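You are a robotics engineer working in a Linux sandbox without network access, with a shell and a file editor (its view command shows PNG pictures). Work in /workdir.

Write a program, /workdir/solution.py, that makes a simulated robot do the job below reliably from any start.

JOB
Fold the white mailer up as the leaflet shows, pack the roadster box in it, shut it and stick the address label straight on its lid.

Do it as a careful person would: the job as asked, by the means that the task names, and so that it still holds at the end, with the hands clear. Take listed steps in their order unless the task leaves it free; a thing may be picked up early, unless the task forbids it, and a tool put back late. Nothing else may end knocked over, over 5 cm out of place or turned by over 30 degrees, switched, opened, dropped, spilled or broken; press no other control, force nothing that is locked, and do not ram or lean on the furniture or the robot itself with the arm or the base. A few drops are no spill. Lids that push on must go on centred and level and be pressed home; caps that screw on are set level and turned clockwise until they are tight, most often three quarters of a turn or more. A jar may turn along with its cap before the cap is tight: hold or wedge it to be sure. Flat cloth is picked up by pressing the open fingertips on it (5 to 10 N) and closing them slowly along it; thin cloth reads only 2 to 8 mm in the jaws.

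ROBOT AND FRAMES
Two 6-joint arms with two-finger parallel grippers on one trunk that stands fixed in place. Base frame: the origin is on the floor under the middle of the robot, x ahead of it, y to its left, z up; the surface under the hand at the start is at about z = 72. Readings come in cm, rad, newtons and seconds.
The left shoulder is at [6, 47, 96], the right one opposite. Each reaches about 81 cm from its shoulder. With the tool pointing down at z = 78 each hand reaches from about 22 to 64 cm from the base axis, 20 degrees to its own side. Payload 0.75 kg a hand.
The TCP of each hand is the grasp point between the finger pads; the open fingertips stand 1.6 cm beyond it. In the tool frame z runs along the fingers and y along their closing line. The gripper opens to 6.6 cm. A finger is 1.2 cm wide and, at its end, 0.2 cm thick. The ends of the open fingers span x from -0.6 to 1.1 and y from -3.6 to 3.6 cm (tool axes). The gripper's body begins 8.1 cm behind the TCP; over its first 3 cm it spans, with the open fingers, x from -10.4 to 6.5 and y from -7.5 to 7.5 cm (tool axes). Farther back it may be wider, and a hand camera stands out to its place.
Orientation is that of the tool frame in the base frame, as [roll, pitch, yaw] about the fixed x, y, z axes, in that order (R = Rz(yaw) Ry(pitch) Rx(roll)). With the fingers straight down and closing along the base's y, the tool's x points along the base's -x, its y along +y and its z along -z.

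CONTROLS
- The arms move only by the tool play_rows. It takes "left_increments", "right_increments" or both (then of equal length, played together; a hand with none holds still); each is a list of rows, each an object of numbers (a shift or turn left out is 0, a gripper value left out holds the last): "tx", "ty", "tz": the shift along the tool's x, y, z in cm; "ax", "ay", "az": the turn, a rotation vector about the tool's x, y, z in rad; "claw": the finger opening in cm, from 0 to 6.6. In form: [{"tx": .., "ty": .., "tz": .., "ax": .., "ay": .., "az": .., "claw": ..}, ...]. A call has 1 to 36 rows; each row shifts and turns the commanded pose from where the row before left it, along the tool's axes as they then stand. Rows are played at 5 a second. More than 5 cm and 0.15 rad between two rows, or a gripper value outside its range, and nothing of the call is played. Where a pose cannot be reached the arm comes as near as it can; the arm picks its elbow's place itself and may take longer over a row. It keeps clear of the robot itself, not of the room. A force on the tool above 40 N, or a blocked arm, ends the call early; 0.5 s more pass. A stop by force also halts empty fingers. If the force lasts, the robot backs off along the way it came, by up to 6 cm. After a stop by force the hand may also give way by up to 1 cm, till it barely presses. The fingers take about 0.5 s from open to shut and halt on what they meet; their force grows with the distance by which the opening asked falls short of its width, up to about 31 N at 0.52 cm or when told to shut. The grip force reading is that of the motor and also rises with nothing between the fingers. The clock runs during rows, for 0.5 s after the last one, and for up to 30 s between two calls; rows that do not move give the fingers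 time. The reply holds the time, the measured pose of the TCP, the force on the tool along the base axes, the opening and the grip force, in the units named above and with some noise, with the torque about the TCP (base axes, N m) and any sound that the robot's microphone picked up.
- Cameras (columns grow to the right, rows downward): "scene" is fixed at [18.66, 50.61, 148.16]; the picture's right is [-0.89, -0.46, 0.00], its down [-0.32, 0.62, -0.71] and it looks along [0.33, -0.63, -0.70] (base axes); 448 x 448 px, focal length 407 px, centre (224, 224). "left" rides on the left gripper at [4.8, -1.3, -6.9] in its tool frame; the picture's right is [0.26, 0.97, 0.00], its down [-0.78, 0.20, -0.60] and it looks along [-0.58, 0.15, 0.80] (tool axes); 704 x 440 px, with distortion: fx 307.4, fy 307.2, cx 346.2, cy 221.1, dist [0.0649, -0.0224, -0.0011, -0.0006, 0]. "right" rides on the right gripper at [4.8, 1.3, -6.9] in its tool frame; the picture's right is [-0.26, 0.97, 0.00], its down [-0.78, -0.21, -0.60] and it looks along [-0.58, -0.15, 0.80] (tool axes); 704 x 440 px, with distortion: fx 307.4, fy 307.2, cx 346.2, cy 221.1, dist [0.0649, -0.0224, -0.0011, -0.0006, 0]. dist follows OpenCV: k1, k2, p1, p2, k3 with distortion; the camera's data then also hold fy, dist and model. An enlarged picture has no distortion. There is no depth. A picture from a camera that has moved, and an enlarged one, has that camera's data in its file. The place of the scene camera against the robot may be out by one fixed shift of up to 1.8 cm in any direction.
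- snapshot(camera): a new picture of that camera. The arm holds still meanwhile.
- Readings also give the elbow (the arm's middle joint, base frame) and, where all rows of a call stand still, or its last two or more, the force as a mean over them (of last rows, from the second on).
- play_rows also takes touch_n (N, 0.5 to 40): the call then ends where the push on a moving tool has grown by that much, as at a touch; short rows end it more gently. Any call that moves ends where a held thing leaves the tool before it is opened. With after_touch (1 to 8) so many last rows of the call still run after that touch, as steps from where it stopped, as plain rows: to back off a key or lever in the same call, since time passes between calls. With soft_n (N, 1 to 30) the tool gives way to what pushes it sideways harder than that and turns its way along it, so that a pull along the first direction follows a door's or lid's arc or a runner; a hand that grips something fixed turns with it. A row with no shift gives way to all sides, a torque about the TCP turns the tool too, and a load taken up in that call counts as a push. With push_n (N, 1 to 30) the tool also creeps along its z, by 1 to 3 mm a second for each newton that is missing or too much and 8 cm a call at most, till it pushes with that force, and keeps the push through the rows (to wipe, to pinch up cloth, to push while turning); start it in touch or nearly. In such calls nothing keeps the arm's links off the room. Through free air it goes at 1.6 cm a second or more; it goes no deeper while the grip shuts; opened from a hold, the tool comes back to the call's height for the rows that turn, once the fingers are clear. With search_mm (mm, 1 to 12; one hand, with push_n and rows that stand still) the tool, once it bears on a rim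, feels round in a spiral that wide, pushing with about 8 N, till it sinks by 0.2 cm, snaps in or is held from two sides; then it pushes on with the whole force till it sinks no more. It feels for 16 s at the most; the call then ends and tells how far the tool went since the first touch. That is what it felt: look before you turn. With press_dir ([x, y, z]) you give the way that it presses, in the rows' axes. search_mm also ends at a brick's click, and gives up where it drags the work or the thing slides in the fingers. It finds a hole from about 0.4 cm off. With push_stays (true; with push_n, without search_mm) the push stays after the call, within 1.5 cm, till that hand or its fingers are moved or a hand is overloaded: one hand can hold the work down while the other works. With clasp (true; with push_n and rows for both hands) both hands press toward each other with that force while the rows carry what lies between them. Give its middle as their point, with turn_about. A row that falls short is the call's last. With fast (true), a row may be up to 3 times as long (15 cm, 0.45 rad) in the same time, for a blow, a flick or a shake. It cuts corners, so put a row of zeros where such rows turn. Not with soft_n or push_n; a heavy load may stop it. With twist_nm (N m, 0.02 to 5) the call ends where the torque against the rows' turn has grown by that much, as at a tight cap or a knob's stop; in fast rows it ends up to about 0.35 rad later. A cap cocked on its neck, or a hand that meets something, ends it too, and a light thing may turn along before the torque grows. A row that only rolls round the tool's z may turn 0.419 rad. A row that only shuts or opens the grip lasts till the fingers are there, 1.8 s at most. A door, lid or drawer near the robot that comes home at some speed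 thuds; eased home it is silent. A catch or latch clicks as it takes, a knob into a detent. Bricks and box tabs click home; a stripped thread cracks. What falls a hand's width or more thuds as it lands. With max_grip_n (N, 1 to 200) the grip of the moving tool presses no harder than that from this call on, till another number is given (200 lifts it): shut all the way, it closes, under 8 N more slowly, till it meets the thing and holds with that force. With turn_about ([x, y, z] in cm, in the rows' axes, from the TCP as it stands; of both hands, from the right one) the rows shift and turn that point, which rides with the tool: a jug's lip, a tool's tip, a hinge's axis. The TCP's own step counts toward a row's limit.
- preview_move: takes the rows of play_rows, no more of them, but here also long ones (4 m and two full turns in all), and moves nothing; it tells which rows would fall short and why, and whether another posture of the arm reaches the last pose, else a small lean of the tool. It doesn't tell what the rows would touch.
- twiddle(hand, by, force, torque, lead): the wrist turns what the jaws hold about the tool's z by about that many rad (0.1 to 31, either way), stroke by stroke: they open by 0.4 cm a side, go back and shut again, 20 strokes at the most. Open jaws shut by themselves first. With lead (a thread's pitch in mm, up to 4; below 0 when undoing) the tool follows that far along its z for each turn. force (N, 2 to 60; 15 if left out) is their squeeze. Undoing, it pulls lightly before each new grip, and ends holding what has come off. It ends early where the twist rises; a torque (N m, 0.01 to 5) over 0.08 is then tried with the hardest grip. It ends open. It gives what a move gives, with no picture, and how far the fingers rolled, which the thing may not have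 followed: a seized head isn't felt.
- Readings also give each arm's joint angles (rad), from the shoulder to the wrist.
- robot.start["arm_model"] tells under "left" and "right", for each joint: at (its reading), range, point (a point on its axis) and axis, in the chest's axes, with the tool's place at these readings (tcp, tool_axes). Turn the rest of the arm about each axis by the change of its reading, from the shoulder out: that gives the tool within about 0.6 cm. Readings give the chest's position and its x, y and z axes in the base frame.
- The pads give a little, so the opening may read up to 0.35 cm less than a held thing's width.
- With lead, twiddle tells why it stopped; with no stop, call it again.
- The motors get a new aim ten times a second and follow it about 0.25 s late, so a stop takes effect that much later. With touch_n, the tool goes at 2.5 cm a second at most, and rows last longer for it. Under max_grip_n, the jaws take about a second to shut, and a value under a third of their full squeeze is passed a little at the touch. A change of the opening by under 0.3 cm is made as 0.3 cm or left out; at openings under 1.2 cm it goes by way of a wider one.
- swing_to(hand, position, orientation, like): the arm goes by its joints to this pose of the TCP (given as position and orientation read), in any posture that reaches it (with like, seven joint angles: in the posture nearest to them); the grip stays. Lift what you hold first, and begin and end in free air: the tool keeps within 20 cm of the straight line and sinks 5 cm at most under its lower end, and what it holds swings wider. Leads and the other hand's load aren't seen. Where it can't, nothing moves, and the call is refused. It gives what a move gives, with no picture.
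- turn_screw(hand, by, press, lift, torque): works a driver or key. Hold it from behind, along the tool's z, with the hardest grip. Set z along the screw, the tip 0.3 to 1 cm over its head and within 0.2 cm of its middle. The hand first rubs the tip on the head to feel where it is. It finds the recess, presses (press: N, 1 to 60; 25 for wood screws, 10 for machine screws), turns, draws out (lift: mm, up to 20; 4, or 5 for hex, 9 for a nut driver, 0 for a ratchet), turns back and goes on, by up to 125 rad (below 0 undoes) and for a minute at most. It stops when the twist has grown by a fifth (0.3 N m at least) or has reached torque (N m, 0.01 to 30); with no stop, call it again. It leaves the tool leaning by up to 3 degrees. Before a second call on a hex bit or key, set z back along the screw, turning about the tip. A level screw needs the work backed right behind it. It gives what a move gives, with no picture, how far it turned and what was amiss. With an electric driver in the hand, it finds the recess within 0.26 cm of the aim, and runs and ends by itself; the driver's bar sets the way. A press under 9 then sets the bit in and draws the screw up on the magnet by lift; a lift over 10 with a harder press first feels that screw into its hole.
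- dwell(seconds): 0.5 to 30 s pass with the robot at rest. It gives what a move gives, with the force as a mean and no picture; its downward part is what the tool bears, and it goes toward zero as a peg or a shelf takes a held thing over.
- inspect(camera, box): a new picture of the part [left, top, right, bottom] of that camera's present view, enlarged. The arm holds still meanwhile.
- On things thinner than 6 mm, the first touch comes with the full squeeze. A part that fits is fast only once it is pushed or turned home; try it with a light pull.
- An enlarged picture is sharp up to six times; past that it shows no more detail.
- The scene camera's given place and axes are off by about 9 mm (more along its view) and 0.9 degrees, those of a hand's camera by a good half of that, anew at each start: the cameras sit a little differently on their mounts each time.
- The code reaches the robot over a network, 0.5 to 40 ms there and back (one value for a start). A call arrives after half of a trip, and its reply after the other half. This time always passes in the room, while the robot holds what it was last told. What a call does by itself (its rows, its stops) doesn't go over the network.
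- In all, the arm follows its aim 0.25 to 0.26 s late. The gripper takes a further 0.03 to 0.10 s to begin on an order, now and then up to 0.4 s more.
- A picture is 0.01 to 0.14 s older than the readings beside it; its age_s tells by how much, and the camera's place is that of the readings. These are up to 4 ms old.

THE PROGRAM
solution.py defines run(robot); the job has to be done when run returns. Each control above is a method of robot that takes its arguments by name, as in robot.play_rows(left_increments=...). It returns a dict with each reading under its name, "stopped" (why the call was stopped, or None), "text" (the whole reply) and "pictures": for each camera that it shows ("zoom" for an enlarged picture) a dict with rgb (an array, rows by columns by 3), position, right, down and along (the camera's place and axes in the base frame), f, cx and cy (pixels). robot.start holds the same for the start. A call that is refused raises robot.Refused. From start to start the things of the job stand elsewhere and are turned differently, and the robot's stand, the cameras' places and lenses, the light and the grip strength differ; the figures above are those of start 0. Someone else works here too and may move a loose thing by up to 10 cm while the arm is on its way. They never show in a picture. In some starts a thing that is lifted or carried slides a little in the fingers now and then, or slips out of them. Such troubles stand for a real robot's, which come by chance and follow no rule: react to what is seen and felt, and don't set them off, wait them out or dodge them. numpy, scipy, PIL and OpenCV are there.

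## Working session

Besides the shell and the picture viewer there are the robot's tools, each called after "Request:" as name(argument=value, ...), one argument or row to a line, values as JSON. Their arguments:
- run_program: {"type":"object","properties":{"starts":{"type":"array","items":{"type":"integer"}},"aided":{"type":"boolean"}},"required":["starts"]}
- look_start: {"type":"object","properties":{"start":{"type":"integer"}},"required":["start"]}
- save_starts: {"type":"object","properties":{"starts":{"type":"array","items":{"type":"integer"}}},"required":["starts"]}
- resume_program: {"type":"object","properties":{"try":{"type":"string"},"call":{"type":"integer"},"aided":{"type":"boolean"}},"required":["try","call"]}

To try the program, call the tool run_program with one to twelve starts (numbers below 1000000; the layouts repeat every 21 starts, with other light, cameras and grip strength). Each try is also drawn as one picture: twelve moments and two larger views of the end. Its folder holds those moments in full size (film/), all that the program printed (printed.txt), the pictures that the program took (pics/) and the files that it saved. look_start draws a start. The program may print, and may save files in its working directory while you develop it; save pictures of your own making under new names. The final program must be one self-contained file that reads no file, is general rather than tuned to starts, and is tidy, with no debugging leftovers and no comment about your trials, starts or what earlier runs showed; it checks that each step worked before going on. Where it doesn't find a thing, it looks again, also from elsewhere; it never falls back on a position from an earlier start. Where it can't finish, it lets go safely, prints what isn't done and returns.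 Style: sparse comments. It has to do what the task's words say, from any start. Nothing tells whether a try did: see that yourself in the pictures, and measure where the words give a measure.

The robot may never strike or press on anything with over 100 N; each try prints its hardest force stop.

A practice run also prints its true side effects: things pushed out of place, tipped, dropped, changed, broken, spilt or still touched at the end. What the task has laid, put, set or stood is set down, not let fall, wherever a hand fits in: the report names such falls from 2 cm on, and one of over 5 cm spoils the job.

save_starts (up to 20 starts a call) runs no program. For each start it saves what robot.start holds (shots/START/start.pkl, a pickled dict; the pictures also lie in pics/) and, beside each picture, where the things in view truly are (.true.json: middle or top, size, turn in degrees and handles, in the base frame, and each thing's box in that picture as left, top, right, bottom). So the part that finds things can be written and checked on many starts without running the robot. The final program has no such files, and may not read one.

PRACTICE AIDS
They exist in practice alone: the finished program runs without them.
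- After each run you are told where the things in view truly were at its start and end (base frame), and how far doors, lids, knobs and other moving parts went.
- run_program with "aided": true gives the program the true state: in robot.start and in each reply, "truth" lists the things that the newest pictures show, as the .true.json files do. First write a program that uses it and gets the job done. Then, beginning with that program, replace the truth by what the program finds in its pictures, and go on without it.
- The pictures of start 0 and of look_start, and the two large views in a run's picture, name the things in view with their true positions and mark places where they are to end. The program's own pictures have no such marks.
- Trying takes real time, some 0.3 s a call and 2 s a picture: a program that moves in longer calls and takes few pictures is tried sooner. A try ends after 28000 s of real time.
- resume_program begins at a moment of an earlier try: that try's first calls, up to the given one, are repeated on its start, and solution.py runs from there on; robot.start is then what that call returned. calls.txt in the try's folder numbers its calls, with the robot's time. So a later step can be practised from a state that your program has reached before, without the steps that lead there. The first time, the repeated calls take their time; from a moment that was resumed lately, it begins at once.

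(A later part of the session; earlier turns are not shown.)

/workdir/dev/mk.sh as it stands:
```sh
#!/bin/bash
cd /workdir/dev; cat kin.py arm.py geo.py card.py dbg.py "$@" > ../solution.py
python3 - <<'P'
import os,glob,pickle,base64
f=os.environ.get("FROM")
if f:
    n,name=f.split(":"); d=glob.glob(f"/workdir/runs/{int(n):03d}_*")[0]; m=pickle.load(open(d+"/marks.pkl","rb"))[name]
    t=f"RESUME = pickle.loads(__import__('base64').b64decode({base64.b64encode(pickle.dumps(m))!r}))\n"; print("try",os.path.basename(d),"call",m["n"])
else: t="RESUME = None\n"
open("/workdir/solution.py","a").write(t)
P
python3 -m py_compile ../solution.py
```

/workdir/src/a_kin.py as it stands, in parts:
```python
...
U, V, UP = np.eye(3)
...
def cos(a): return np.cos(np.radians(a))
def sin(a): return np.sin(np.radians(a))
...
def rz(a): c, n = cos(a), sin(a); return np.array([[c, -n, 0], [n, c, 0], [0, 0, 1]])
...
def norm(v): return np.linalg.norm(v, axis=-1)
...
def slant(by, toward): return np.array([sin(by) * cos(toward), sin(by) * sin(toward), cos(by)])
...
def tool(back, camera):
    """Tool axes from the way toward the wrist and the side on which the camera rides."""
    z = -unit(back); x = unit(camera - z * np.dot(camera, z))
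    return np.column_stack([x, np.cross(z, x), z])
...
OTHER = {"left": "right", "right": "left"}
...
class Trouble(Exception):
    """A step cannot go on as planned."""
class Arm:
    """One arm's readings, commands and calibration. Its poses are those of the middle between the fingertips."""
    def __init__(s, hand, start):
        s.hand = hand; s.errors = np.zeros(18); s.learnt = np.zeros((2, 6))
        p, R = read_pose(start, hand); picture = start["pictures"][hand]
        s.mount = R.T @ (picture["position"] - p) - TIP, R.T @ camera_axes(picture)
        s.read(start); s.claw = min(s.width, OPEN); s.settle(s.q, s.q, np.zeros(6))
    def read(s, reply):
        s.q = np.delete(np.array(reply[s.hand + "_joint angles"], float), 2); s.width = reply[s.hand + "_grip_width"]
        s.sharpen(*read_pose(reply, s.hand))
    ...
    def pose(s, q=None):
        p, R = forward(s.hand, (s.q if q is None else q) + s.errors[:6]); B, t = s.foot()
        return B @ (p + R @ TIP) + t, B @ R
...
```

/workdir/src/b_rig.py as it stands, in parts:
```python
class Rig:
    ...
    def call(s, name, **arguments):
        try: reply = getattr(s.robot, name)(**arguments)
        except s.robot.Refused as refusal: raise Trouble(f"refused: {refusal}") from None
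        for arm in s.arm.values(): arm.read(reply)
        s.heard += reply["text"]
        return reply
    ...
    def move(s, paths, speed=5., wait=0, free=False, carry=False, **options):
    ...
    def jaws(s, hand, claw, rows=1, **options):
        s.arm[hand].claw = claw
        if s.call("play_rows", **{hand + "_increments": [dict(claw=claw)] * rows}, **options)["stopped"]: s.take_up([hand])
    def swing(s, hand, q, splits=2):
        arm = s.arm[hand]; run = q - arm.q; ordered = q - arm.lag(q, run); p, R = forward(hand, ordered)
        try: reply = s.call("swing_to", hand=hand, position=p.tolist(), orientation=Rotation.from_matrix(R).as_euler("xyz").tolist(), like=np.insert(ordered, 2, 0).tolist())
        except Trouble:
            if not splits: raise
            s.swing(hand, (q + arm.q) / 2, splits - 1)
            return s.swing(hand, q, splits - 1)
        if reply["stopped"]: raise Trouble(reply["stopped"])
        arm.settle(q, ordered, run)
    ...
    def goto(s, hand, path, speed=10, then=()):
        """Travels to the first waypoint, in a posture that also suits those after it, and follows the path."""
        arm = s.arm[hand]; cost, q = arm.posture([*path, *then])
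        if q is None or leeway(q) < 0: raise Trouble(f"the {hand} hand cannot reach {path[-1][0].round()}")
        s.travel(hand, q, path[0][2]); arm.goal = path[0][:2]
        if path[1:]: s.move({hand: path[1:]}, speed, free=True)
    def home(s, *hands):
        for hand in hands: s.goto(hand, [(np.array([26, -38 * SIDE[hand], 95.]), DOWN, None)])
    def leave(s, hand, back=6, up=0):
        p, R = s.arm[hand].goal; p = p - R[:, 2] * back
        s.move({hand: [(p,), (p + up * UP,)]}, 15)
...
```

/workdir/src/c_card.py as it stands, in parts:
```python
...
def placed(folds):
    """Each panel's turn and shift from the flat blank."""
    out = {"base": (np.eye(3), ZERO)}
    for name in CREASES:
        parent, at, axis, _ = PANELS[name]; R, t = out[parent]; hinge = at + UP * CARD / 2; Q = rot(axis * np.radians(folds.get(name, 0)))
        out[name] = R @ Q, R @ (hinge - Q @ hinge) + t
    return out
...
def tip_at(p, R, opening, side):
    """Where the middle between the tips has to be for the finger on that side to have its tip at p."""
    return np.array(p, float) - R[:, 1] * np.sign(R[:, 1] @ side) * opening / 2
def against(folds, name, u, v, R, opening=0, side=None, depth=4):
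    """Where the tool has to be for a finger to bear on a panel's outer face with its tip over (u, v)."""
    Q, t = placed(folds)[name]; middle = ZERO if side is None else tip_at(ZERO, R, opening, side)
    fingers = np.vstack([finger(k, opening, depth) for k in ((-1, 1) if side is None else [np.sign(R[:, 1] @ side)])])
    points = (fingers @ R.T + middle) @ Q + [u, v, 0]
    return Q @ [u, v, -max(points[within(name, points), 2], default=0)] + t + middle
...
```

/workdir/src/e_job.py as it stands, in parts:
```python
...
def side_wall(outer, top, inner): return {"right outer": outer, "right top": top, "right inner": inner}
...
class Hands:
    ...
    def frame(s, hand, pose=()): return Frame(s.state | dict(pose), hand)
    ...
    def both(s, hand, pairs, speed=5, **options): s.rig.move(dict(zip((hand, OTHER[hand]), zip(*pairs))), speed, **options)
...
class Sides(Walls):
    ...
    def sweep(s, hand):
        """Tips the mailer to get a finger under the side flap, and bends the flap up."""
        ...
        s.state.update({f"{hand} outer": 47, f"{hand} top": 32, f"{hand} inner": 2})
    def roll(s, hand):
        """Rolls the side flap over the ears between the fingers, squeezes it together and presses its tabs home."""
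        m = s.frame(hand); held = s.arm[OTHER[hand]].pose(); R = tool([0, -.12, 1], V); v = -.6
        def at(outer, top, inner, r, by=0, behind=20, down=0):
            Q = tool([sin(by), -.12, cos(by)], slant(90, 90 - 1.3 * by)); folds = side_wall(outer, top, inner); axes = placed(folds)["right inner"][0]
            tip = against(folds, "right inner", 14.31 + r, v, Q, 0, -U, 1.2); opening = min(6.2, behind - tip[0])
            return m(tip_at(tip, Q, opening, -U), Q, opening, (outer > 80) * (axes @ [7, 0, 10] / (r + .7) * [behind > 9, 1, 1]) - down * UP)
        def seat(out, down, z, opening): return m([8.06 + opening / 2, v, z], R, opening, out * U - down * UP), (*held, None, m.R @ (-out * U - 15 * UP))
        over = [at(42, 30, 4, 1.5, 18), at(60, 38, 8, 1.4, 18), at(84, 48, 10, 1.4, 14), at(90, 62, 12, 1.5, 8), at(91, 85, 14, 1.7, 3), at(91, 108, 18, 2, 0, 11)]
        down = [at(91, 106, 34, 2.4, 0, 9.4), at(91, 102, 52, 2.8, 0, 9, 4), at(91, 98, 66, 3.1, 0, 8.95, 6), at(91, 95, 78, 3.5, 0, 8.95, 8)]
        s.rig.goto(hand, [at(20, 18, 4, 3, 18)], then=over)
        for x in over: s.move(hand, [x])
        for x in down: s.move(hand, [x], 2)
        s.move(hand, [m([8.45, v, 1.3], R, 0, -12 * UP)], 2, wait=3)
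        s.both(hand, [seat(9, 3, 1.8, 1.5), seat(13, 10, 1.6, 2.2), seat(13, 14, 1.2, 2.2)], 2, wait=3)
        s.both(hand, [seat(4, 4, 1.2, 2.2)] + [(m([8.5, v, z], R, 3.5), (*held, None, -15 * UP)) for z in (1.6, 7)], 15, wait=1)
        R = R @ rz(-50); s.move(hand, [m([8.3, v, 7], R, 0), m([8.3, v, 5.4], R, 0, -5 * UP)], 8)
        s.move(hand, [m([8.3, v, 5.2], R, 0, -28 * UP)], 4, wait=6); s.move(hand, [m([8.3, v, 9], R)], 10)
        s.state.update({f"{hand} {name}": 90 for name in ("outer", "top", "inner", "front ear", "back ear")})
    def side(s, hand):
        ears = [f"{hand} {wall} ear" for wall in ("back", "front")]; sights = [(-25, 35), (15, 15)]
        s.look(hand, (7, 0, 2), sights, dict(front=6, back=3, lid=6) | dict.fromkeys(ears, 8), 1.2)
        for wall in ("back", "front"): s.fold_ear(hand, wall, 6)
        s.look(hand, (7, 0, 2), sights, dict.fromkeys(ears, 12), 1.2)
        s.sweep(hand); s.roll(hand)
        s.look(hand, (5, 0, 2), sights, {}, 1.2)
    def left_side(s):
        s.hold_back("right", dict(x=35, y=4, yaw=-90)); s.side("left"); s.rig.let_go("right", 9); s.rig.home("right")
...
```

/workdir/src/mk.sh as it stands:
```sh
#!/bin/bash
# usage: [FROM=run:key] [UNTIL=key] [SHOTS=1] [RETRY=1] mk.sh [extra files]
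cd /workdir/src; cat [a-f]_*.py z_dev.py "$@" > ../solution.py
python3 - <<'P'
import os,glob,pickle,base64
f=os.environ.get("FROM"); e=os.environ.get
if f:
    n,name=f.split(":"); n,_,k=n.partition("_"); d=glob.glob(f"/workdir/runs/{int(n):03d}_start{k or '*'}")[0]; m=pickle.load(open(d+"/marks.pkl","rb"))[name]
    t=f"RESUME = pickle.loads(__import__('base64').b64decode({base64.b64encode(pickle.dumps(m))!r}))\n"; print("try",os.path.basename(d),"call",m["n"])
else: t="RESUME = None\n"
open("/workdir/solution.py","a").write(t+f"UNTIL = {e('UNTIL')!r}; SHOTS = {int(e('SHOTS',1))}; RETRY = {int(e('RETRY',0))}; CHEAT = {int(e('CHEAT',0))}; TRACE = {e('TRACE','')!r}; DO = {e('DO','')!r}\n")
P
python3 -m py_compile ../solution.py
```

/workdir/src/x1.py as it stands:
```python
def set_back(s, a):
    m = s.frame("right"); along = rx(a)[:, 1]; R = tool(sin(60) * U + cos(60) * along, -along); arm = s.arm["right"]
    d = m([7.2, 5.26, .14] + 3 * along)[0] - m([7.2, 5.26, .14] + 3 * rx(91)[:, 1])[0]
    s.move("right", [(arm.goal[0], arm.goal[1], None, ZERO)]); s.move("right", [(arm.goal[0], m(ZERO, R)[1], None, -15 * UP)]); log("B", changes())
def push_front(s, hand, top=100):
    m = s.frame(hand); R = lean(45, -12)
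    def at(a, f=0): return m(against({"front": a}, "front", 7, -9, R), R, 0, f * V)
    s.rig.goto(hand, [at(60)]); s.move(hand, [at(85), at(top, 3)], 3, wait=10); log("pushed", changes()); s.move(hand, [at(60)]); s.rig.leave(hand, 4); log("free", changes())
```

Request:
resume_program(
  try="108_start5",
  call=256,
  aided=true,
)

```text
start 5: the program ran to its end; ended at 417 s after 9 calls; force stops 0; side effects: parcel back is still touched; parcel right dust is still touched; picture: runs/112_start5/film.png
truly, at the start (base frame, cm): white mailer middle [32.4, -2.4, 72.1], turned -83.0 degrees; roadster box middle [56.9, 15.1, 73.7], turned -73.0 degrees; white mailer inside top [32.8, -2.4, 72.3], turned -83.0 degrees; address label middle [48.8, -32.7, 79.5], turned -107.0 degrees; label feeder middle [52.9, -33.9, 75.7], turned -107.0 degrees; white mailer right inner wall middle [34.3, -19.0, 72.1], turned to 0.0 degrees (shut 90.0, open 0.0); white mailer right wall top middle [34.0, -16.3, 72.1], turned to 0.0 degrees (shut 90.0, open 0.0); white mailer right back ear middle [41.1, -12.2, 72.1], turned to 0.0 degrees (shut 90.0, open 0.0); white mailer left outer wall middle [31.1, 8.7, 72.1], turned to -0.0 degrees (shut 90.0, open 0.0); white mailer left back ear middle [38.6, 9.1, 72.1], turned to 0.0 degrees (shut 90.0, open 0.0); white mailer left wall top middle [30.8, 11.5, 72.1], turned to 0.0 degrees (shut 90.0, open 0.0); white mailer right outer wall middle [33.7, -13.6, 72.1], turned to -0.0 degrees (shut 90.0, open 0.0); white mailer left inner wall middle [30.5, 14.1, 72.1], turned to 0.0 degrees (shut 90.0, open 0.0); white mailer right lid wing middle [48.7, -10.0, 72.1], turned to 0.0 degrees (shut 90.0, open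 0.0); white mailer left front ear middle [23.7, 7.4, 72.1], turned to -0.0 degrees (shut 90.0, open 0.0); white mailer back wall middle [40.0, -1.5, 72.1], turned to -0.0 degrees (shut 90.0, open 0.0)
truly, at the end (base frame, cm): white mailer middle [34.6, 3.2, 72.2], turned -90.0 degrees; roadster box middle [57.2, 20.2, 73.7], turned -90.0 degrees; white mailer inside top [35.0, 3.2, 72.3], turned -90.0 degrees; address label middle [48.8, -32.7, 79.5], turned -107.0 degrees; white mailer right back ear middle [39.8, -7.5, 74.4], turned to -1.2 degrees (shut 90.0, open 0.0); white mailer right lid wing middle [40.9, -6.2, 82.0], turned to -1.0 degrees (shut 90.0, open 0.0); white mailer right outer wall middle [34.6, -8.0, 72.2], turned to 1.0 degrees (shut 90.0, open 0.0); white mailer right wall top middle [34.6, -10.7, 72.3], turned to 1.3 degrees (shut 90.0, open 0.0); white mailer back wall middle [39.8, 3.2, 74.6], turned to 91.7 degrees (shut 90.0, open 0.0); white mailer right inner wall middle [34.6, -13.4, 72.4], turned to 0.0 degrees (shut 90.0, open 0.0); white mailer lid middle [40.8, 3.2, 81.9], turned to -14.1 degrees (shut 90.0, open 0.0); white mailer front wall middle [29.0, 3.2, 74.5], turned to 81.8 degrees (shut 90.0, open 0.0); white mailer right front ear middle [28.2, -7.4, 74.3], turned to -20.4 degrees (shut 90.0, open 0.0); white mailer left front ear middle [31.2, 12.2, 74.7], turned to 77.8 degrees (shut 90.0, open 0.0); white mailer left inner wall middle [34.6, 16.1, 78.5], turned to 1.4 degrees (shut 90.0, open 0.0); white mailer left wall top middle [34.6, 15.5, 75.9], turned to 31.9 degrees (shut 90.0, open 0.0)
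truly, parts that move: white mailer right inner wall turns from 90 (shut) to 0 (open) degrees: 0 at the start, 0 to 0 on the way, 0 at the end; white mailer right wall top turns from 90 (shut) to 0 (open) degrees: 0 at the start, 0 to 1.3 on the way, 1.3 at the end; white mailer right back ear turns from 90 (shut) to 0 (open) degrees: 0 at the start, -1.2 to 0 on the way, -1.2 at the end; white mailer left outer wall turns from 90 (shut) to 0 (open) degrees: -0 at the start, -0 to 45.4 on the way, 45.4 at the end; white mailer left back ear turns from 90 (shut) to 0 (open) degrees: 0 at the start, 0 to 87.5 on the way, 87.5 at the end; white mailer left wall top turns from 90 (shut) to 0 (open) degrees: 0 at the start, 0 to 32 on the way, 31.9 at the end; white mailer right outer wall turns from 90 (shut) to 0 (open) degrees: -0 at the start, -0 to 1 on the way, 1 at the end; white mailer left inner wall turns from 90 (shut) to 0 (open) degrees: 0 at the start, 0 to 1.5 on the way, 1.4 at the end
```

```bash
cd /workdir/runs; cat $(ls -d * | tail -1)/log.txt | cut -c1-190
```

```text
  ! refused swing_to it found no way there; nothing moved
  ! refused swing_to it found no way there; nothing moved
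  ! refused swing_to it found no way there; nothing moved
STOPPED call:147 < swing:221 < swing:225 < swing:225 < travel:244 < goto:249 < push_front:1065 < <module>:1 Trouble('refused: it found no way there; nothing moved')
     l tip [  2.6  -10.17  11.21] err [ 0.05 -0.11 -0.1 ] w 0.0
     r tip [7.59 5.21 2.85] err [ 0.34  0.05 -0.11] w 0.19
```

```bash
cd /workdir/src; tail -12 ../runs/112_start5/calls.txt | cut -c1-260; sed -n 240,246p ../solution.py
```

```text
251 395.2 s play_rows
252 396.8 s swing_to
253 400.0 s play_rows
254 404.1 s play_rows
255 406.1 s play_rows
256 406.9 s play_rows
257 408.4 s swing_to
258 413.0 s swing_to
259 414.9 s swing_to
260 416.2 s swing_to
261 416.3 s snapshot
262 416.5 s snapshot
        arm = s.arm[hand]; here = s.aloft(hand, arm.q); there = s.aloft(hand, q)
        if norm(arm.pose(here)[0] - arm.pose()[0]) > 2: s.swing(hand, here)
        if norm(arm.pose(there)[0] - arm.pose(q)[0]) > 2: s.swing(hand, there)
        if claw is not None and abs(claw - arm.claw) > .05: s.jaws(hand, claw, max_grip_n=200)
        s.swing(hand, q)
    def goto(s, hand, path, speed=10, then=()):
        """Travels to the first waypoint, in a posture that also suits those after it, and follows the path."""
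```

```bash
cd /workdir/src; python3 - <<'P'
t=open('b_rig.py').read()
t=t.replace('''        if norm(arm.pose(here)[0] - arm.pose()[0]) > 2: s.swing(hand, here)
''','''        def straight(q):
            try: s.swing(hand, q, 0)
            except Refusal: s.move({hand: [arm.pose(q)]}, 15)
        if norm(arm.pose(here)[0] - arm.pose()[0]) > 2: straight(here)
''').replace('''        if norm(arm.pose(there)[0] - arm.pose(q)[0]) > 2: s.swing(hand, there)
        if claw is not None and abs(claw - arm.claw) > .05: s.jaws(hand, claw, max_grip_n=200)
        s.swing(hand, q)
''','''        lower = norm(arm.pose(there)[0] - arm.pose(q)[0]) > 2; s.swing(hand, there if lower else q)
        if claw is not None and abs(claw - arm.claw) > .05: s.jaws(hand, claw, max_grip_n=200)
        if lower: straight(q)
''').replace('''raise Trouble(f"refused: {refusal}") from None''','''raise Refusal(str(refusal)) from None''').replace('''        except Trouble:
            if not splits''','''        except Refusal:
            if not splits''')
open('b_rig.py','w').write(t)
t=open('a_kin.py').read()
t=t.replace('''class Arm:''','''class Refusal(Trouble):
    """The robot would not make a move."""
class Arm:''')
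open('a_kin.py','w').write(t)
P
FROM=108:roll_left DO='push_front(s, "left"); s.roll("left")' CHEAT=1 TRACE=roll,travel,straight SHOTS=0 ./mk.sh x1.py; sed -i 's/R = lean(45, -12)/R = lean(52, 3)/' x1.py ../solution.py
```

```text
try 108_start5 call 256
```

Request:
resume_program(
  try="108_start5",
  call=256,
  aided=true,
)

```text
start 5: the program ran to its end; ended at 459 s after 30 calls; force stops 0; side effects: parcel back is still touched; parcel right dust is still touched; picture: runs/113_start5/film.png
truly, at the start (base frame, cm): white mailer middle [32.4, -2.4, 72.1], turned -83.0 degrees; roadster box middle [56.9, 15.1, 73.7], turned -73.0 degrees; white mailer inside top [32.8, -2.4, 72.3], turned -83.0 degrees; address label middle [48.8, -32.7, 79.5], turned -107.0 degrees; label feeder middle [52.9, -33.9, 75.7], turned -107.0 degrees; white mailer right inner wall middle [34.3, -19.0, 72.1], turned to 0.0 degrees (shut 90.0, open 0.0); white mailer right wall top middle [34.0, -16.3, 72.1], turned to 0.0 degrees (shut 90.0, open 0.0); white mailer right back ear middle [41.1, -12.2, 72.1], turned to 0.0 degrees (shut 90.0, open 0.0); white mailer left outer wall middle [31.1, 8.7, 72.1], turned to -0.0 degrees (shut 90.0, open 0.0); white mailer left back ear middle [38.6, 9.1, 72.1], turned to 0.0 degrees (shut 90.0, open 0.0); white mailer left wall top middle [30.8, 11.5, 72.1], turned to 0.0 degrees (shut 90.0, open 0.0); white mailer right outer wall middle [33.7, -13.6, 72.1], turned to -0.0 degrees (shut 90.0, open 0.0); white mailer left inner wall middle [30.5, 14.1, 72.1], turned to 0.0 degrees (shut 90.0, open 0.0); white mailer right lid wing middle [48.7, -10.0, 72.1], turned to 0.0 degrees (shut 90.0, open 0.0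); white mailer left front ear middle [23.7, 7.4, 72.1], turned to -0.0 degrees (shut 90.0, open 0.0); white mailer back wall middle [40.0, -1.5, 72.1], turned to -0.0 degrees (shut 90.0, open 0.0)
truly, at the end (base frame, cm): white mailer middle [34.1, 3.1, 72.2], turned -90.0 degrees; roadster box middle [57.2, 20.2, 73.7], turned -90.0 degrees; white mailer inside top [34.5, 3.1, 72.3], turned -90.0 degrees; address label middle [48.8, -32.7, 79.5], turned -107.0 degrees; white mailer right back ear middle [39.4, -7.6, 74.4], turned to -1.2 degrees (shut 90.0, open 0.0); white mailer left inner wall middle [34.0, 13.3, 77.4], turned to 63.8 degrees (shut 90.0, open 0.0); white mailer right lid wing middle [40.6, -6.3, 82.0], turned to 0.2 degrees (shut 90.0, open 0.0); white mailer left lid wing middle [40.5, 12.6, 82.0], turned to 0.3 degrees (shut 90.0, open 0.0); white mailer right outer wall middle [34.1, -8.1, 72.2], turned to 0.9 degrees (shut 90.0, open 0.0); white mailer left wall top middle [34.0, 15.3, 76.0], turned to 41.8 degrees (shut 90.0, open 0.0); white mailer left front ear middle [30.7, 12.0, 74.7], turned to 79.7 degrees (shut 90.0, open 0.0); white mailer back wall middle [39.3, 3.2, 74.6], turned to 91.3 degrees (shut 90.0, open 0.0); white mailer left back ear middle [37.0, 11.8, 74.4], turned to 87.0 degrees (shut 90.0, open 0.0); white mailer left outer wall middle [34.0, 13.7, 73.9], turned to 45.7 degrees (shut 90.0, open 0.0); white mailer lid middle [40.5, 3.2, 81.9], turned to -16.0 degrees (shut 90.0, open 0.0); white mailer front wall middle [28.6, 3.1, 74.5], turned to 83.7 degrees (shut 90.0, open 0.0)
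truly, parts that move: white mailer right inner wall turns from 90 (shut) to 0 (open) degrees: 0 at the start, 0 to 0 on the way, 0 at the end; white mailer right wall top turns from 90 (shut) to 0 (open) degrees: 0 at the start, 0 to 1.3 on the way, 1.2 at the end; white mailer right back ear turns from 90 (shut) to 0 (open) degrees: 0 at the start, -1.2 to 0 on the way, -1.2 at the end; white mailer left outer wall turns from 90 (shut) to 0 (open) degrees: -0 at the start, -0 to 90.5 on the way, 45.7 at the end; white mailer left back ear turns from 90 (shut) to 0 (open) degrees: 0 at the start, 0 to 90 on the way, 87 at the end; white mailer left wall top turns from 90 (shut) to 0 (open) degrees: 0 at the start, 0 to 80.1 on the way, 41.8 at the end; white mailer right outer wall turns from 90 (shut) to 0 (open) degrees: -0 at the start, -0 to 1 on the way, 0.9 at the end; white mailer left inner wall turns from 90 (shut) to 0 (open) degrees: 0 at the start, -0.6 to 110.7 on the way, 63.8 at the end
```

```bash
cd /workdir/runs; cat $(ls -d * | tail -1)/log.txt | cut -c1-190
```

```text
pushed x=35.7 y=3.8 yaw=-95 F=82 B=93 lid=-14 LFE=79 LBE=88 LO=48 LT=29 RFE=-20 RBE=-1 RW=-8 RO=1 RT=1
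free x=35.2 y=3.6 yaw=-92 lid=-16 LFE=78 LO=41 RW=-4
     267 roll l [16.6 -1.7 4.2] e[0. 0. 0.] w6.0 x=35.0 yaw=-91 LFE=79 LO=49 LT=32 RW=-2
     268 roll l [13.9 -1.8 5.5] e[-0.1 0. 0. ] w6.0 LFE=82 LO=62 LT=35 LI=2
     269 roll l [10.4 -1.6 5.7] e[-0.5 -0.1 0. ] w6.0 LFE=90 LBE=90 LO=90 LT=43
     270 roll l [9.6 -1.3 5.4] e[-0.2 -0.1 -0.1] w6.3 LT=64 LI=9
     271 roll l [9.3 -0.8 4.9] e[-0.1 -0. 0.2] w6.2 LT=66 LI=32 RW=-0
     272 roll l [8.7 -0.6 3.7] e[-0. -0. 0.] w4.6 B=92 LO=87 LT=80 LI=54 RW=1
     273 roll l [8. -0.7 2.9] e[0. -0.1 -0.1] w3.0 LT=78 LI=70
     274 roll l [7.7 -0.8 2. ] e[-0.1 -0.2 -0.4] w2.3 LO=88 LT=77 LI=82
  ! 275 stopped in row 2 (left hand): the held thing left the tool
     279 roll l [8.1 -0.7 1.5] e[0.1 -0.1 -0.4] w1.8 y=3.3 LO=89 LT=73 LI=99
     279 roll l [8.1 -0.7 1.5] e[0.1 -0.1 -0.4] w1.8 
     280 roll l [8. -0.8 1.3] e[-0.3 -0.2 -0.1] w1.5 
     281 roll l [8.2 -0.8 1.2] e[-0.2 -0.2 -0.1] w0.8 LO=90 LT=69 LI=111
     282 roll l [9.4 -0.9 0.9] e[0.2 -0.3 -0.3] w2.5 | r [7.7 4.7 2.7] e[0. -0.5 -0.1] w0.2 x=34.7 y=3.6 yaw=-92 RW=-2
     283 roll l [8.3 -0.7 7.1] e[-0.2 -0.1 0.1] w3.5 | r [7.7 4.7 2.8] e[0.1 -0.5 -0. ] w0.2 x=34.4 y=3.4 yaw=-90 LFE=80 LBE=88 LO=51 LT=42 LI=64 RW=-0
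     284 roll l [8.5 -0.7 5.3] e[0.2 -0.1 -0.1] w0.0 LO=46 LT=47 LI=73
     285 roll l [8.3 -0.7 5.1] e[0. -0.1 -0.1] w0.0 LFE=83 LO=49 LT=41 LI=80
     286 roll l [8.2 -0.6 9. ] e[-0.1 0. 0. ] w0.0 LFE=80 LBE=87 LO=46 LI=64
== end @286 sim 459 real 87 cpu 1
```

```bash
cd /workdir/src; sed -i 's/R = lean(52, 3)/R = lean(15, -90)/; s/"front", 7, -9, R/"front", 5, -9, R/' x1.py; FROM=108:roll_left DO='push_front(s, "left"); s.roll("left")' CHEAT=1 TRACE=roll,push_front,straight SHOTS=0 ./mk.sh x1.py
```

```text
try 108_start5 call 256
```

Request:
resume_program(
  try="108_start5",
  call=256,
  aided=true,
)

```text
start 5: the program ran to its end; ended at 414 s after 6 calls; force stops 0; side effects: parcel back is still touched; parcel right dust is still touched; picture: runs/114_start5/film.png
truly, at the start (base frame, cm): white mailer middle [32.4, -2.4, 72.1], turned -83.0 degrees; roadster box middle [56.9, 15.1, 73.7], turned -73.0 degrees; white mailer inside top [32.8, -2.4, 72.3], turned -83.0 degrees; address label middle [48.8, -32.7, 79.5], turned -107.0 degrees; label feeder middle [52.9, -33.9, 75.7], turned -107.0 degrees; white mailer right inner wall middle [34.3, -19.0, 72.1], turned to 0.0 degrees (shut 90.0, open 0.0); white mailer right wall top middle [34.0, -16.3, 72.1], turned to 0.0 degrees (shut 90.0, open 0.0); white mailer right back ear middle [41.1, -12.2, 72.1], turned to 0.0 degrees (shut 90.0, open 0.0); white mailer left outer wall middle [31.1, 8.7, 72.1], turned to -0.0 degrees (shut 90.0, open 0.0); white mailer left back ear middle [38.6, 9.1, 72.1], turned to 0.0 degrees (shut 90.0, open 0.0); white mailer left wall top middle [30.8, 11.5, 72.1], turned to 0.0 degrees (shut 90.0, open 0.0); white mailer right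 outer wall middle [33.7, -13.6, 72.1], turned to -0.0 degrees (shut 90.0, open 0.0); white mailer left inner wall middle [30.5, 14.1, 72.1], turned to 0.0 degrees (shut 90.0, open 0.0); white mailer right lid wing middle [48.7, -10.0, 72.1], turned to 0.0 degrees (shut 90.0, open 0.0); white mailer left front ear middle [23.7, 7.4, 72.1], turned to -0.0 degrees (shut 90.0, open 0.0); white mailer back wall middle [40.0, -1.5, 72.1], turned to -0.0 degrees (shut 90.0, open 0.0)
truly, at the end (base frame, cm): white mailer middle [34.6, 3.2, 72.2], turned -90.0 degrees; roadster box middle [57.2, 20.2, 73.7], turned -90.0 degrees; white mailer inside top [35.0, 3.2, 72.3], turned -90.0 degrees; address label middle [48.8, -32.7, 79.5], turned -107.0 degrees; white mailer right back ear middle [39.8, -7.5, 74.4], turned to -1.2 degrees (shut 90.0, open 0.0); white mailer right lid wing middle [40.9, -6.2, 82.0], turned to -1.0 degrees (shut 90.0, open 0.0); white mailer front wall middle [29.0, 3.2, 74.5], turned to 81.8 degrees (shut 90.0, open 0.0); white mailer left front ear middle [31.2, 12.2, 74.7], turned to 77.8 degrees (shut 90.0, open 0.0); white mailer right outer wall middle [34.6, -8.0, 72.2], turned to 1.0 degrees (shut 90.0, open 0.0); white mailer right wall top middle [34.6, -10.8, 72.3], turned to 1.3 degrees (shut 90.0, open 0.0); white mailer back wall middle [39.8, 3.2, 74.6], turned to 91.7 degrees (shut 90.0, open 0.0); white mailer right inner wall middle [34.6, -13.4, 72.4], turned to 0.0 degrees (shut 90.0, open 0.0); white mailer left outer wall middle [34.6, 13.8, 73.9], turned to 45.2 degrees (shut 90.0, open 0.0); white mailer lid middle [40.8, 3.2, 81.9], turned to -14.1 degrees (shut 90.0, open 0.0); white mailer left wall top middle [34.6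, 15.5, 75.9], turned to 31.9 degrees (shut 90.0, open 0.0); white mailer left inner wall middle [34.6, 16.1, 78.5], turned to 1.4 degrees (shut 90.0, open 0.0)
truly, parts that move: white mailer right inner wall turns from 90 (shut) to 0 (open) degrees: 0 at the start, 0 to 0 on the way, 0 at the end; white mailer right wall top turns from 90 (shut) to 0 (open) degrees: 0 at the start, 0 to 1.3 on the way, 1.3 at the end; white mailer right back ear turns from 90 (shut) to 0 (open) degrees: 0 at the start, -1.2 to 0 on the way, -1.2 at the end; white mailer left outer wall turns from 90 (shut) to 0 (open) degrees: -0 at the start, -0 to 45.4 on the way, 45.2 at the end; white mailer left back ear turns from 90 (shut) to 0 (open) degrees: 0 at the start, 0 to 87.4 on the way, 87.4 at the end; white mailer left wall top turns from 90 (shut) to 0 (open) degrees: 0 at the start, 0 to 32 on the way, 31.9 at the end; white mailer right outer wall turns from 90 (shut) to 0 (open) degrees: -0 at the start, -0 to 1 on the way, 1 at the end; white mailer left inner wall turns from 90 (shut) to 0 (open) degrees: 0 at the start, 0 to 1.5 on the way, 1.4 at the end
```

```bash
cd /workdir/runs; cat $(ls -d * | tail -1)/log.txt | cut -c1-190
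```

```text
  ! refused swing_to it found no way there; nothing moved
  ! 259 left hand out of reach, approached as far as the arm can: row 8 (row 8: the arm would meet the robot's body; short by 0.7 cm and 0.0 rad)
     259 straight l [5.1 -8.5 3.3] e[0.1 -0.1 -22.8] w0.0 x=34.9 y=3.4 yaw=-90 F=82 B=92 lid=-14 LFE=78 LBE=87 LO=45 LT=32 LI=1 RFE=-20 RBE=-1 RW=-1 RO=1 RT=1
STOPPED move:201 < move:1014 < straight:245 < travel:249 < goto:254 < push_front:1070 < <module>:1 Trouble('a pose was out of reach')
     l tip [ 5.07 -8.47  3.34] err [  0.07  -0.12 -22.79] w 0.0
     r tip [7.59 5.22 2.86] err [ 0.33  0.06 -0.1 ] w 0.19
```

```bash
cd /workdir/src; sed -i 's/R = lean(15, -90)/R = tool(slant(5, -90), U)/; s/at(60)/at(68)/g' x1.py; FROM=108:roll_left DO='push_front(s, "left"); s.roll("left")' CHEAT=1 TRACE=roll,push_front,straight SHOTS=0 ./mk.sh x1.py
```

```text
try 108_start5 call 256
```

Request:
resume_program(
  try="108_start5",
  call=256,
  aided=true,
)

```text
start 5: the program ran to its end; ended at 449 s after 26 calls; force stops 0; side effects: parcel back is still touched; parcel right dust is still touched; picture: runs/115_start5/film.png
truly, at the start (base frame, cm): white mailer middle [32.4, -2.4, 72.1], turned -83.0 degrees; roadster box middle [56.9, 15.1, 73.7], turned -73.0 degrees; white mailer inside top [32.8, -2.4, 72.3], turned -83.0 degrees; address label middle [48.8, -32.7, 79.5], turned -107.0 degrees; label feeder middle [52.9, -33.9, 75.7], turned -107.0 degrees; white mailer right inner wall middle [34.3, -19.0, 72.1], turned to 0.0 degrees (shut 90.0, open 0.0); white mailer right wall top middle [34.0, -16.3, 72.1], turned to 0.0 degrees (shut 90.0, open 0.0); white mailer right back ear middle [41.1, -12.2, 72.1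], turned to 0.0 degrees (shut 90.0, open 0.0); white mailer left outer wall middle [31.1, 8.7, 72.1], turned to -0.0 degrees (shut 90.0, open 0.0); white mailer left back ear middle [38.6, 9.1, 72.1], turned to 0.0 degrees (shut 90.0, open 0.0); white mailer left wall top middle [30.8, 11.5, 72.1], turned to 0.0 degrees (shut 90.0, open 0.0); white mailer right outer wall middle [33.7, -13.6, 72.1], turned to -0.0 degrees (shut 90.0, open 0.0); white mailer left inner wall middle [30.5, 14.1, 72.1], turned to 0.0 degrees (shut 90.0, open 0.0); white mailer right lid wing middle [48.7, -10.0, 72.1], turned to 0.0 degrees (shut 90.0, open 0.0); white mailer left front ear middle [23.7, 7.4, 72.1], turned to -0.0 degrees (shut 90.0, open 0.0); white mailer back wall middle [40.0, -1.5, 72.1], turned to -0.0 degrees (shut 90.0, open 0.0)
truly, at the end (base frame, cm): white mailer middle [34.2, 3.2, 72.2], turned -90.0 degrees; roadster box middle [57.2, 20.2, 73.7], turned -90.0 degrees; white mailer inside top [34.6, 3.2, 72.3], turned -90.0 degrees; address label middle [48.8, -32.7, 79.5], turned -107.0 degrees; white mailer right back ear middle [39.5, -7.6, 74.4], turned to -1.2 degrees (shut 90.0, open 0.0); white mailer left inner wall middle [34.3, 13.4, 77.5], turned to 47.6 degrees (shut 90.0, open 0.0); white mailer right lid wing middle [40.7, -6.3, 82.0], turned to -0.2 degrees (shut 90.0, open 0.0); white mailer right outer wall middle [34.2, -8.1, 72.2], turned to 1.0 degrees (shut 90.0, open 0.0); white mailer left lid wing middle [40.7, 12.5, 82.0], turned to 0.3 degrees (shut 90.0, open 0.0); white mailer left wall top middle [34.3, 15.4, 75.8], turned to 54.8 degrees (shut 90.0, open 0.0); white mailer left front ear middle [31.2, 11.9, 74.5], turned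 to 82.9 degrees (shut 90.0, open 0.0); white mailer back wall middle [39.4, 3.1, 74.6], turned to 91.3 degrees (shut 90.0, open 0.0); white mailer left back ear middle [37.2, 11.8, 74.4], turned to 86.9 degrees (shut 90.0, open 0.0); white mailer left outer wall middle [34.3, 13.7, 73.8], turned to 43.7 degrees (shut 90.0, open 0.0); white mailer lid middle [40.6, 3.1, 81.9], turned to -15.3 degrees (shut 90.0, open 0.0); white mailer front wall middle [28.9, 3.2, 74.5], turned to 87.4 degrees (shut 90.0, open 0.0)
truly, parts that move: white mailer right inner wall turns from 90 (shut) to 0 (open) degrees: 0 at the start, 0 to 0 on the way, 0 at the end; white mailer right wall top turns from 90 (shut) to 0 (open) degrees: 0 at the start, 0 to 1.3 on the way, 1.3 at the end; white mailer right back ear turns from 90 (shut) to 0 (open) degrees: 0 at the start, -1.2 to 0 on the way, -1.2 at the end; white mailer left outer wall turns from 90 (shut) to 0 (open) degrees: -0 at the start, -0 to 90.5 on the way, 43.7 at the end; white mailer left back ear turns from 90 (shut) to 0 (open) degrees: 0 at the start, 0 to 90 on the way, 86.9 at the end; white mailer left wall top turns from 90 (shut) to 0 (open) degrees: 0 at the start, 0 to 98.3 on the way, 54.8 at the end; white mailer right outer wall turns from 90 (shut) to 0 (open) degrees: -0 at the start, -0 to 1 on the way, 1 at the end; white mailer left inner wall turns from 90 (shut) to 0 (open) degrees: 0 at the start, 0 to 88.1 on the way, 47.6 at the end
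```

```bash
cd /workdir/runs; cat $(ls -d * | tail -1)/log.txt | cut -c1-190
```

```text
     260 push_front l [5. -5.6 3.7] e[0. -0.5 -0.2] w0.0 x=35.0 y=3.4 yaw=-90 F=93 B=93 lid=-14 LFE=88 LBE=88 LO=43 LT=32 LI=1 RFE=-20 RBE=-1 RW=-1 RO=1 RT=1
pushed 
     261 push_front l [5. -7.7 3.2] e[-0. 0. 0.1] w0.0 F=88 B=92 LFE=84
free 
     267 roll l [16.6 -1.7 4.3] e[-0. 0.1 0.1] w6.0 LO=47
     268 roll l [13.9 -1.7 5.5] e[0. 0. 0.1] w6.0 LFE=86 LO=61 LT=34
     269 roll l [10.3 -1.6 5.8] e[-0.5 -0.1 0. ] w6.0 LFE=90 LBE=90 LO=90 LT=40 LI=2
     270 roll l [9.6 -1.3 5.3] e[-0.3 -0.1 -0.1] w6.3 LT=64 LI=9
     271 roll l [9.3 -0.9 4.7] e[-0.2 -0.1 0. ] w6.3 LT=67 LI=36
     272 roll l [8.7 -0.6 3.6] e[-0. -0. -0.1] w4.6 LO=88 LT=98 LI=34
     273 roll l [7.9 -0.7 3. ] e[-0. -0.1 -0. ] w2.9 F=86 LI=46
     274 roll l [7.7 -0.8 2.1] e[-0.2 -0.2 -0.3] w2.3 LI=58
     275 roll l [7.7 -0.7 1.9] e[-0.3 -0.1 0.1] w2.0 LI=61
     276 roll l [7.7 -0.7 1.9] e[-0.5 -0.1 0.5] w1.9 LT=95 LI=65
     277 roll l [7.8 -0.8 1.9] e[-0.7 -0.2 0.6] w1.9 LT=92 LI=70
     278 roll l [8.6 -0.6 1.8] e[-0.6 -0. 0.6] w2.5 | r [7.7 4.9 2.8] e[0.1 -0.4 -0.1] w0.2 x=34.8 yaw=-92 LT=80 LI=88 RW=-5
     279 roll l [8.3 -0.6 7.1] e[-0.2 0. 0.1] w3.5 | r [7.7 4.8 2.8] e[0.1 -0.4 -0.1] w0.2 x=34.6 yaw=-91 LFE=83 LBE=88 LO=50 LT=55 LI=48 RW=-2
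     280 roll l [8.6 -0.7 5.1] e[0.3 -0.1 -0.3] w0.0 yaw=-90 LFE=82 LO=43 LT=66 LI=57 RW=-0
     281 roll l [8.6 -0.8 5. ] e[0.3 -0.2 -0.2] w0.0 LFE=84 LT=63 LI=61
     282 roll l [8.1 -0.5 9. ] e[-0.2 0.1 0. ] w0.0 LT=55 LI=48
== end @282 sim 449 real 83 cpu 1
```

```bash
cd /workdir/src; python3 - <<'P'
t=open('e_job.py').read()
a=t.index('    def roll(s, hand):'); b=t.index('    def side(s, hand):')
t=t[:a]+'''    def square_front(s, hand):
        """Pushes the front wall upright, or its ear would stand too high for the side wall to roll over."""
        m = s.frame(hand); R = tool(slant(5, -90), U)
        def at(a, force=0): return m(against({"front": a}, "front", 5, -9, R), R, 0, force * V)
        s.rig.goto(hand, [(at(68)[0] + 4 * UP, *at(68)[1:]), at(68)]); s.move(hand, [at(85), at(100, 3)], 3, wait=10); s.move(hand, [at(72)]); s.rig.leave(hand, 4)
        s.state["front"] = 88
    def roll(s, hand):
        """Rolls the side flap over the ears between the fingers, squeezes it together and presses its tabs home."""
        m = s.frame(hand); held = s.arm[OTHER[hand]].pose(); R = tool([0, -.12, 1], V); v = -.6
        def at(outer, top, inner, r, by=0, behind=25):
            Q = tool([sin(by), -.12, cos(by)], slant(90, 90 - 1.3 * by)); folds = side_wall(outer, top, inner); axes = placed(folds)["right inner"][0]
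            tip = against(folds, "right inner", 14.31 + r, v, Q, 0, -U, 1.2); opening = min(6.2, behind - tip[0])
            return m(tip_at(tip, Q, opening, -U), Q, opening, (outer > 80) * (behind > 9) * axes @ [7, 0, 10] / (r + .7))
        def seat(out, down, z, opening): return m([8.06 + opening / 2, v, z], R, opening, out * U - down * UP), (*held, None, m.R @ (-out * U - 15 * UP))
        if s.state[hand + " inner"] < 30: over = [at(20, 18, 4, 3, 18), at(42, 30, 4, 1.5, 18), at(60, 38, 8, 1.4, 18), at(84, 48, 10, 1.4, 14), at(90, 62, 12, 1.6, 8), at(91, 85, 14, 2, 3), at(91, 103, 18, 2.3, 0, 11), at(91, 100, 36, 2.8, 0, 9.4), at(91, 96, 54, 3.3, 0, 9)]
        else: over = [at(25, 30, 45, 1.5, 18), at(45, 44, 60, 1.5, 18), at(65, 54, 66, 1.6, 16), at(85, 66, 70, 1.9, 8), at(91, 82, 70, 2.6, 0, 9.4), at(91, 88, 70, 3.2, 0, 9)]
        s.rig.goto(hand, over[:1], then=over); s.rig.heard = ""
        for x in over[1:]: s.move(hand, [x])
        for out in (13, 8, 11):
            s.move(hand, [m([8.95 - w / 2, v, 2], R, w) for w in (1.8, 1.3)], 2, wait=2); s.move(hand, [m([8.45, v, 2], R, 0)], 2, wait=3)
            for _ in range(3):
                if s.arm[hand].width > 1: s.move(hand, [m([8.45, v, 2.2], tool([0, tilt, 1], V)) for tilt in (-.3, 0, -.12)])
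            s.both(hand, [seat(9, 3, 2, 1.5), seat(out, 10, 1.7, 2.2), seat(out, 14, 1.2, 2.2), seat(out, 14, 1.2, 2.2), seat(4, 4, 1.2, 2.2)], 2)
            if s.rig.heard.count("click") > 1: break
        s.both(hand, [(m([8.5, v, z], R, 3.5), (*held, None, -15 * UP)) for z in (1.6, 7)], 15, wait=1)
        if "click" not in s.rig.heard: raise Trouble(f"the {hand} wall did not click home")
        R = R @ rz(-50); s.move(hand, [m([8.3, v, 7], R, 0), m([8.3, v, 5.4], R, 0, -5 * UP)], 8)
        s.move(hand, [m([8.3, v, 5.2], R, 0, -28 * UP)], 4, wait=6); s.move(hand, [m([8.3, v, 9], R)], 10)
        s.state.update({f"{hand} {name}": 90 for name in ("outer", "top", "inner", "front ear", "back ear")})
'''+t[b:]
t=t.replace('''        s.sweep(hand); s.roll(hand)''','''        s.sweep(hand)
        if hand == "left": s.square_front(hand)
        s.roll(hand)''')
open('e_job.py','w').write(t)
P
FROM=108:roll_left DO='s.square_front("left"); s.roll("left"); s.rig.let_go("right", 9); s.rig.home("right"); THEN="right_side"' CHEAT=1 TRACE=roll,pack,take_box,hold_flap,fold_wing,right_wing,shut,label_lid SHOTS=1 ./mk.sh
```

```text
try 108_start5 call 256
```

Request:
resume_program(
  try="108_start5",
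  call=256,
  aided=true,
)

```text
start 5: the program ran to its end; ended at 455 s after 32 calls; force stops 0; side effects: parcel back is still touched; picture: runs/116_start5/film.png
truly, at the start (base frame, cm): white mailer middle [32.4, -2.4, 72.1], turned -83.0 degrees; roadster box middle [56.9, 15.1, 73.7], turned -73.0 degrees; white mailer inside top [32.8, -2.4, 72.3], turned -83.0 degrees; address label middle [48.8, -32.7, 79.5], turned -107.0 degrees; label feeder middle [52.9, -33.9, 75.7], turned -107.0 degrees; white mailer right inner wall middle [34.3, -19.0, 72.1], turned to 0.0 degrees (shut 90.0, open 0.0); white mailer right wall top middle [34.0, -16.3, 72.1], turned to 0.0 degrees (shut 90.0, open 0.0); white mailer right back ear middle [41.1, -12.2, 72.1], turned to 0.0 degrees (shut 90.0, open 0.0); white mailer left outer wall middle [31.1, 8.7, 72.1], turned to -0.0 degrees (shut 90.0, open 0.0); white mailer left back ear middle [38.6, 9.1, 72.1], turned to 0.0 degrees (shut 90.0, open 0.0); white mailer left wall top middle [30.8, 11.5, 72.1], turned to 0.0 degrees (shut 90.0, open 0.0); white mailer right outer wall middle [33.7, -13.6, 72.1], turned to -0.0 degrees (shut 90.0, open 0.0); white mailer left inner wall middle [30.5, 14.1, 72.1], turned to 0.0 degrees (shut 90.0, open 0.0); white mailer right lid wing middle [48.7, -10.0, 72.1], turned to 0.0 degrees (shut 90.0, open 0.0); white mailer left front ear middle [23.7, 7.4, 72.1], turned to -0.0 degrees (shut 90.0, open 0.0); white mailer back wall middle [40.0, -1.5, 72.1], turned to -0.0 degrees (shut 90.0, open 0.0)
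truly, at the end (base frame, cm): white mailer middle [34.3, 3.1, 72.2], turned -90.0 degrees; roadster box middle [57.2, 20.2, 73.7], turned -90.0 degrees; white mailer inside top [34.7, 3.1, 72.3], turned -90.0 degrees; address label middle [48.8, -32.7, 79.5], turned -107.0 degrees; white mailer right back ear middle [39.5, -7.6, 74.4], turned to -1.2 degrees (shut 90.0, open 0.0); white mailer left wall top middle [34.3, 11.7, 77.1], turned to 75.7 degrees (shut 90.0, open 0.0); white mailer left inner wall middle [34.3, 11.3, 74.8], turned to 103.2 degrees (shut 90.0, open 0.0); white mailer left outer wall middle [34.3, 12.0, 74.6], turned to 89.6 degrees (shut 90.0, open 0.0); white mailer right lid wing middle [40.7, -6.3, 82.0], turned to 0.2 degrees (shut 90.0, open 0.0); white mailer left front ear middle [31.1, 11.7, 74.6], turned to 89.4 degrees (shut 90.0, open 0.0); white mailer right outer wall middle [34.3, -8.1, 72.2], turned to 1.0 degrees (shut 90.0, open 0.0); white mailer left lid wing middle [40.7, 12.5, 82.0], turned to 0.3 degrees (shut 90.0, open 0.0); white mailer left back ear middle [37.2, 11.6, 74.4], turned to 89.5 degrees (shut 90.0, open 0.0); white mailer right wall top middle [34.3, -10.8, 72.3], turned to 1.2 degrees (shut 90.0, open 0.0); white mailer back wall middle [39.5, 3.1, 74.6], turned to 91.6 degrees (shut 90.0, open 0.0); white mailer right inner wall middle [34.3, -13.5, 72.4], turned to 0.0 degrees (shut 90.0, open 0.0)
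truly, parts that move: white mailer right inner wall turns from 90 (shut) to 0 (open) degrees: 0 at the start, 0 to 0 on the way, 0 at the end; white mailer right wall top turns from 90 (shut) to 0 (open) degrees: 0 at the start, 0 to 1.3 on the way, 1.2 at the end; white mailer right back ear turns from 90 (shut) to 0 (open) degrees: 0 at the start, -1.2 to 0 on the way, -1.2 at the end; white mailer left outer wall turns from 90 (shut) to 0 (open) degrees: -0 at the start, -0 to 90.5 on the way, 89.6 at the end; white mailer left back ear turns from 90 (shut) to 0 (open) degrees: 0 at the start, 0 to 90 on the way, 89.5 at the end; white mailer left wall top turns from 90 (shut) to 0 (open) degrees: 0 at the start, 0 to 81.7 on the way, 75.7 at the end; white mailer right outer wall turns from 90 (shut) to 0 (open) degrees: -0 at the start, -0 to 1 on the way, 1 at the end; white mailer left inner wall turns from 90 (shut) to 0 (open) degrees: 0 at the start, 0 to 112.1 on the way, 103.2 at the end
```

```bash
cd /workdir/runs; cat $(ls -d * | tail -1)/log.txt | cut -c1-170
```

```text
     268 roll l [16.6 -1.8 4.1] e[-0. -0. -0.1] w6.2 x=35.0 y=3.5 yaw=-90 F=88 B=92 lid=-14 LFE=84 LBE=88 LO=48 LT=32 LI=1 RFE=-20 RBE=-1 RW=-2 RO=1 RT=1
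     269 roll l [14. -1.7 5.4] e[0.1 0. -0.1] w6.2 LFE=86 LO=61 LT=35
     270 roll l [10.4 -1.6 5.8] e[-0.4 -0.1 0.1] w6.2 LFE=90 LBE=90 LO=90 LT=40
     271 roll l [9.6 -1.2 5.4] e[-0.2 -0. -0.1] w6.2 LT=64 LI=8
     272 roll l [9. -0.8 4.7] e[-0.1 0. 0.1] w6.2 LT=67 LI=34
     273 roll l [8.5 -0.6 3.7] e[-0. -0. 0.] w5.0 F=86 LO=87 LT=81 LI=47
     274 roll l [7.6 -0.7 2.8] e[-0.2 -0.1 -0. ] w3.4 LI=58
     275 roll l [7.6 -0.6 2.3] e[-0.1 0. 0.3] w2.6 LT=80 LI=71
     276 roll l [8.1 -0.5 2.2] e[-0.2 0.1 0.2] w1.3 LO=89 LT=74 LI=99
     277 roll l [8.2 -0.5 2.2] e[-0.2 0.1 0.2] w0.8 LO=90 LT=69 LI=111
     278 roll l [9.1 -0.7 1.2] e[-0. -0.1 0. ] w2.4 | r [7.7 4.8 2.8] e[0. -0.4 -0. ] w0.2 x=34.7 yaw=-92 LT=70 RW=-4
     279 roll l [8.1 -0.9 1.8] e[-0.2 -0.3 -0.2] w1.3 yaw=-91 LT=68 LI=106 RW=-2
     280 roll l [8.3 -0.8 1.8] e[-0.2 -0.2 -0.2] w0.8 LI=112
     281 roll l [9. -0.8 1. ] e[-0.2 -0.2 -0.2] w2.3 | r [7.7 4.9 2.8] e[0.1 -0.4 -0.1] w0.2 LT=75 LI=105
     282 roll l [8.3 -0.6 2. ] e[-0. -0. 0.] w1.2 y=3.3 yaw=-90 LT=74 RW=-0
     283 roll l [8.2 -0.6 2.1] e[-0.3 -0. 0.1] w0.8 LI=106
     284 roll l [8.9 -0.6 1.3] e[-0.3 -0. 0.1] w2.3 | r [7.7 4.9 2.8] e[0.1 -0.4 -0.1] w0.2 LT=77 LI=103
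     285 roll l [8.2 -0.6 7.2] e[-0.3 0. 0.2] w3.5 | r [7.7 4.9 2.8] e[0.1 -0.4 -0.1] w0.2 LT=76
STOPPED roll:835 < g:1013 < <module>:1 Trouble('the left wall did not click home')
     l tip [ 8.16 -0.57  7.22] err [-0.34  0.03  0.22] w 3.49
     r tip [7.75 4.87 2.78] err [ 0.13 -0.37 -0.07] w 0.19
  [286] stop: 
```

```bash
cd /workdir/src; python3 - <<'P'
t=open('e_job.py').read()
a=t.index('        def seat(out, down, z, opening)'); b=t.index('        if s.state[hand + " inner"] < 30')
t=t[:a]+'''        def seat(force, u, z, opening=2.4): return m([u + opening / 2, v, z], R, opening, force * (U - UP)), (*held, None, m.R @ (-force * U - 15 * UP))
'''+t[b:]
t=t.replace("at(90, 62, 12, 1.6, 8), at(91, 85, 14, 2, 3), at(91, 103, 18, 2.3, 0, 11), at(91, 100, 36, 2.8, 0, 9.4), at(91, 96, 54, 3.3, 0, 9)]","at(90, 62, 12, 1.5, 8), at(91, 85, 14, 1.7, 3), at(91, 105, 18, 2, 0, 11), at(91, 100, 36, 2.5, 0, 9.4), at(91, 96, 54, 3, 0, 9)]")
a=t.index('        for out in (13, 8, 11):'); b=t.index('        s.state.update({f"{hand} {name}": 90 for name in ("outer", "top", "inner", "front ear"')
t=t[:a]+'''        for _ in range(2):
            s.move(hand, [m([8.95 - w / 2, v, 2.2], R, w) for w in (1.8, 1.3)], 2, wait=2); s.move(hand, [m([8.45, v, 2.2], R, 0)], 2, wait=3)
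            for _ in range(3):
                if s.arm[hand].width > 1: s.move(hand, [m([8.45, v, 2.4], tool([0, tilt, 1], V)) for tilt in (-.3, 0, -.12)])
            for x in [seat(7, 8.06, 2.2, 1.5), seat(8, 8.06, 1.9), seat(6, 8.05, 1.6), seat(4, 8, 1.3), seat(2, 7.9, 1.1), seat(1, 7.7, .9)]: s.both(hand, [x], 1)
            if "click" in s.rig.heard: break
        s.both(hand, [(m([8.5, v, z], R, 3.5), (*held, None, -15 * UP)) for z in (1.2, 7)], 15, wait=1)
        R = R @ rz(-50); s.move(hand, [m([8.2, v, 7], R, 0), m([8.2, v, 5.4], R, 0, -5 * UP)], 8)
        s.move(hand, [m([8.2, v, 5.2], R, 0, -28 * UP)], 4, wait=6); s.move(hand, [m([8.2, v, 9], R)], 10)
        if "click" not in s.rig.heard: raise Trouble(f"the {hand} wall did not click home")
'''+t[b:]
open('e_job.py','w').write(t)
P
FROM=108:roll_left DO='s.roll("left"); s.rig.let_go("right", 9); s.rig.home("right"); THEN="right_side"' CHEAT=1 TRACE=roll,pack,take_box,hold_flap,fold_wing,right_wing,shut,label_lid SHOTS=1 ./mk.sh
```

```text
try 108_start5 call 256
```

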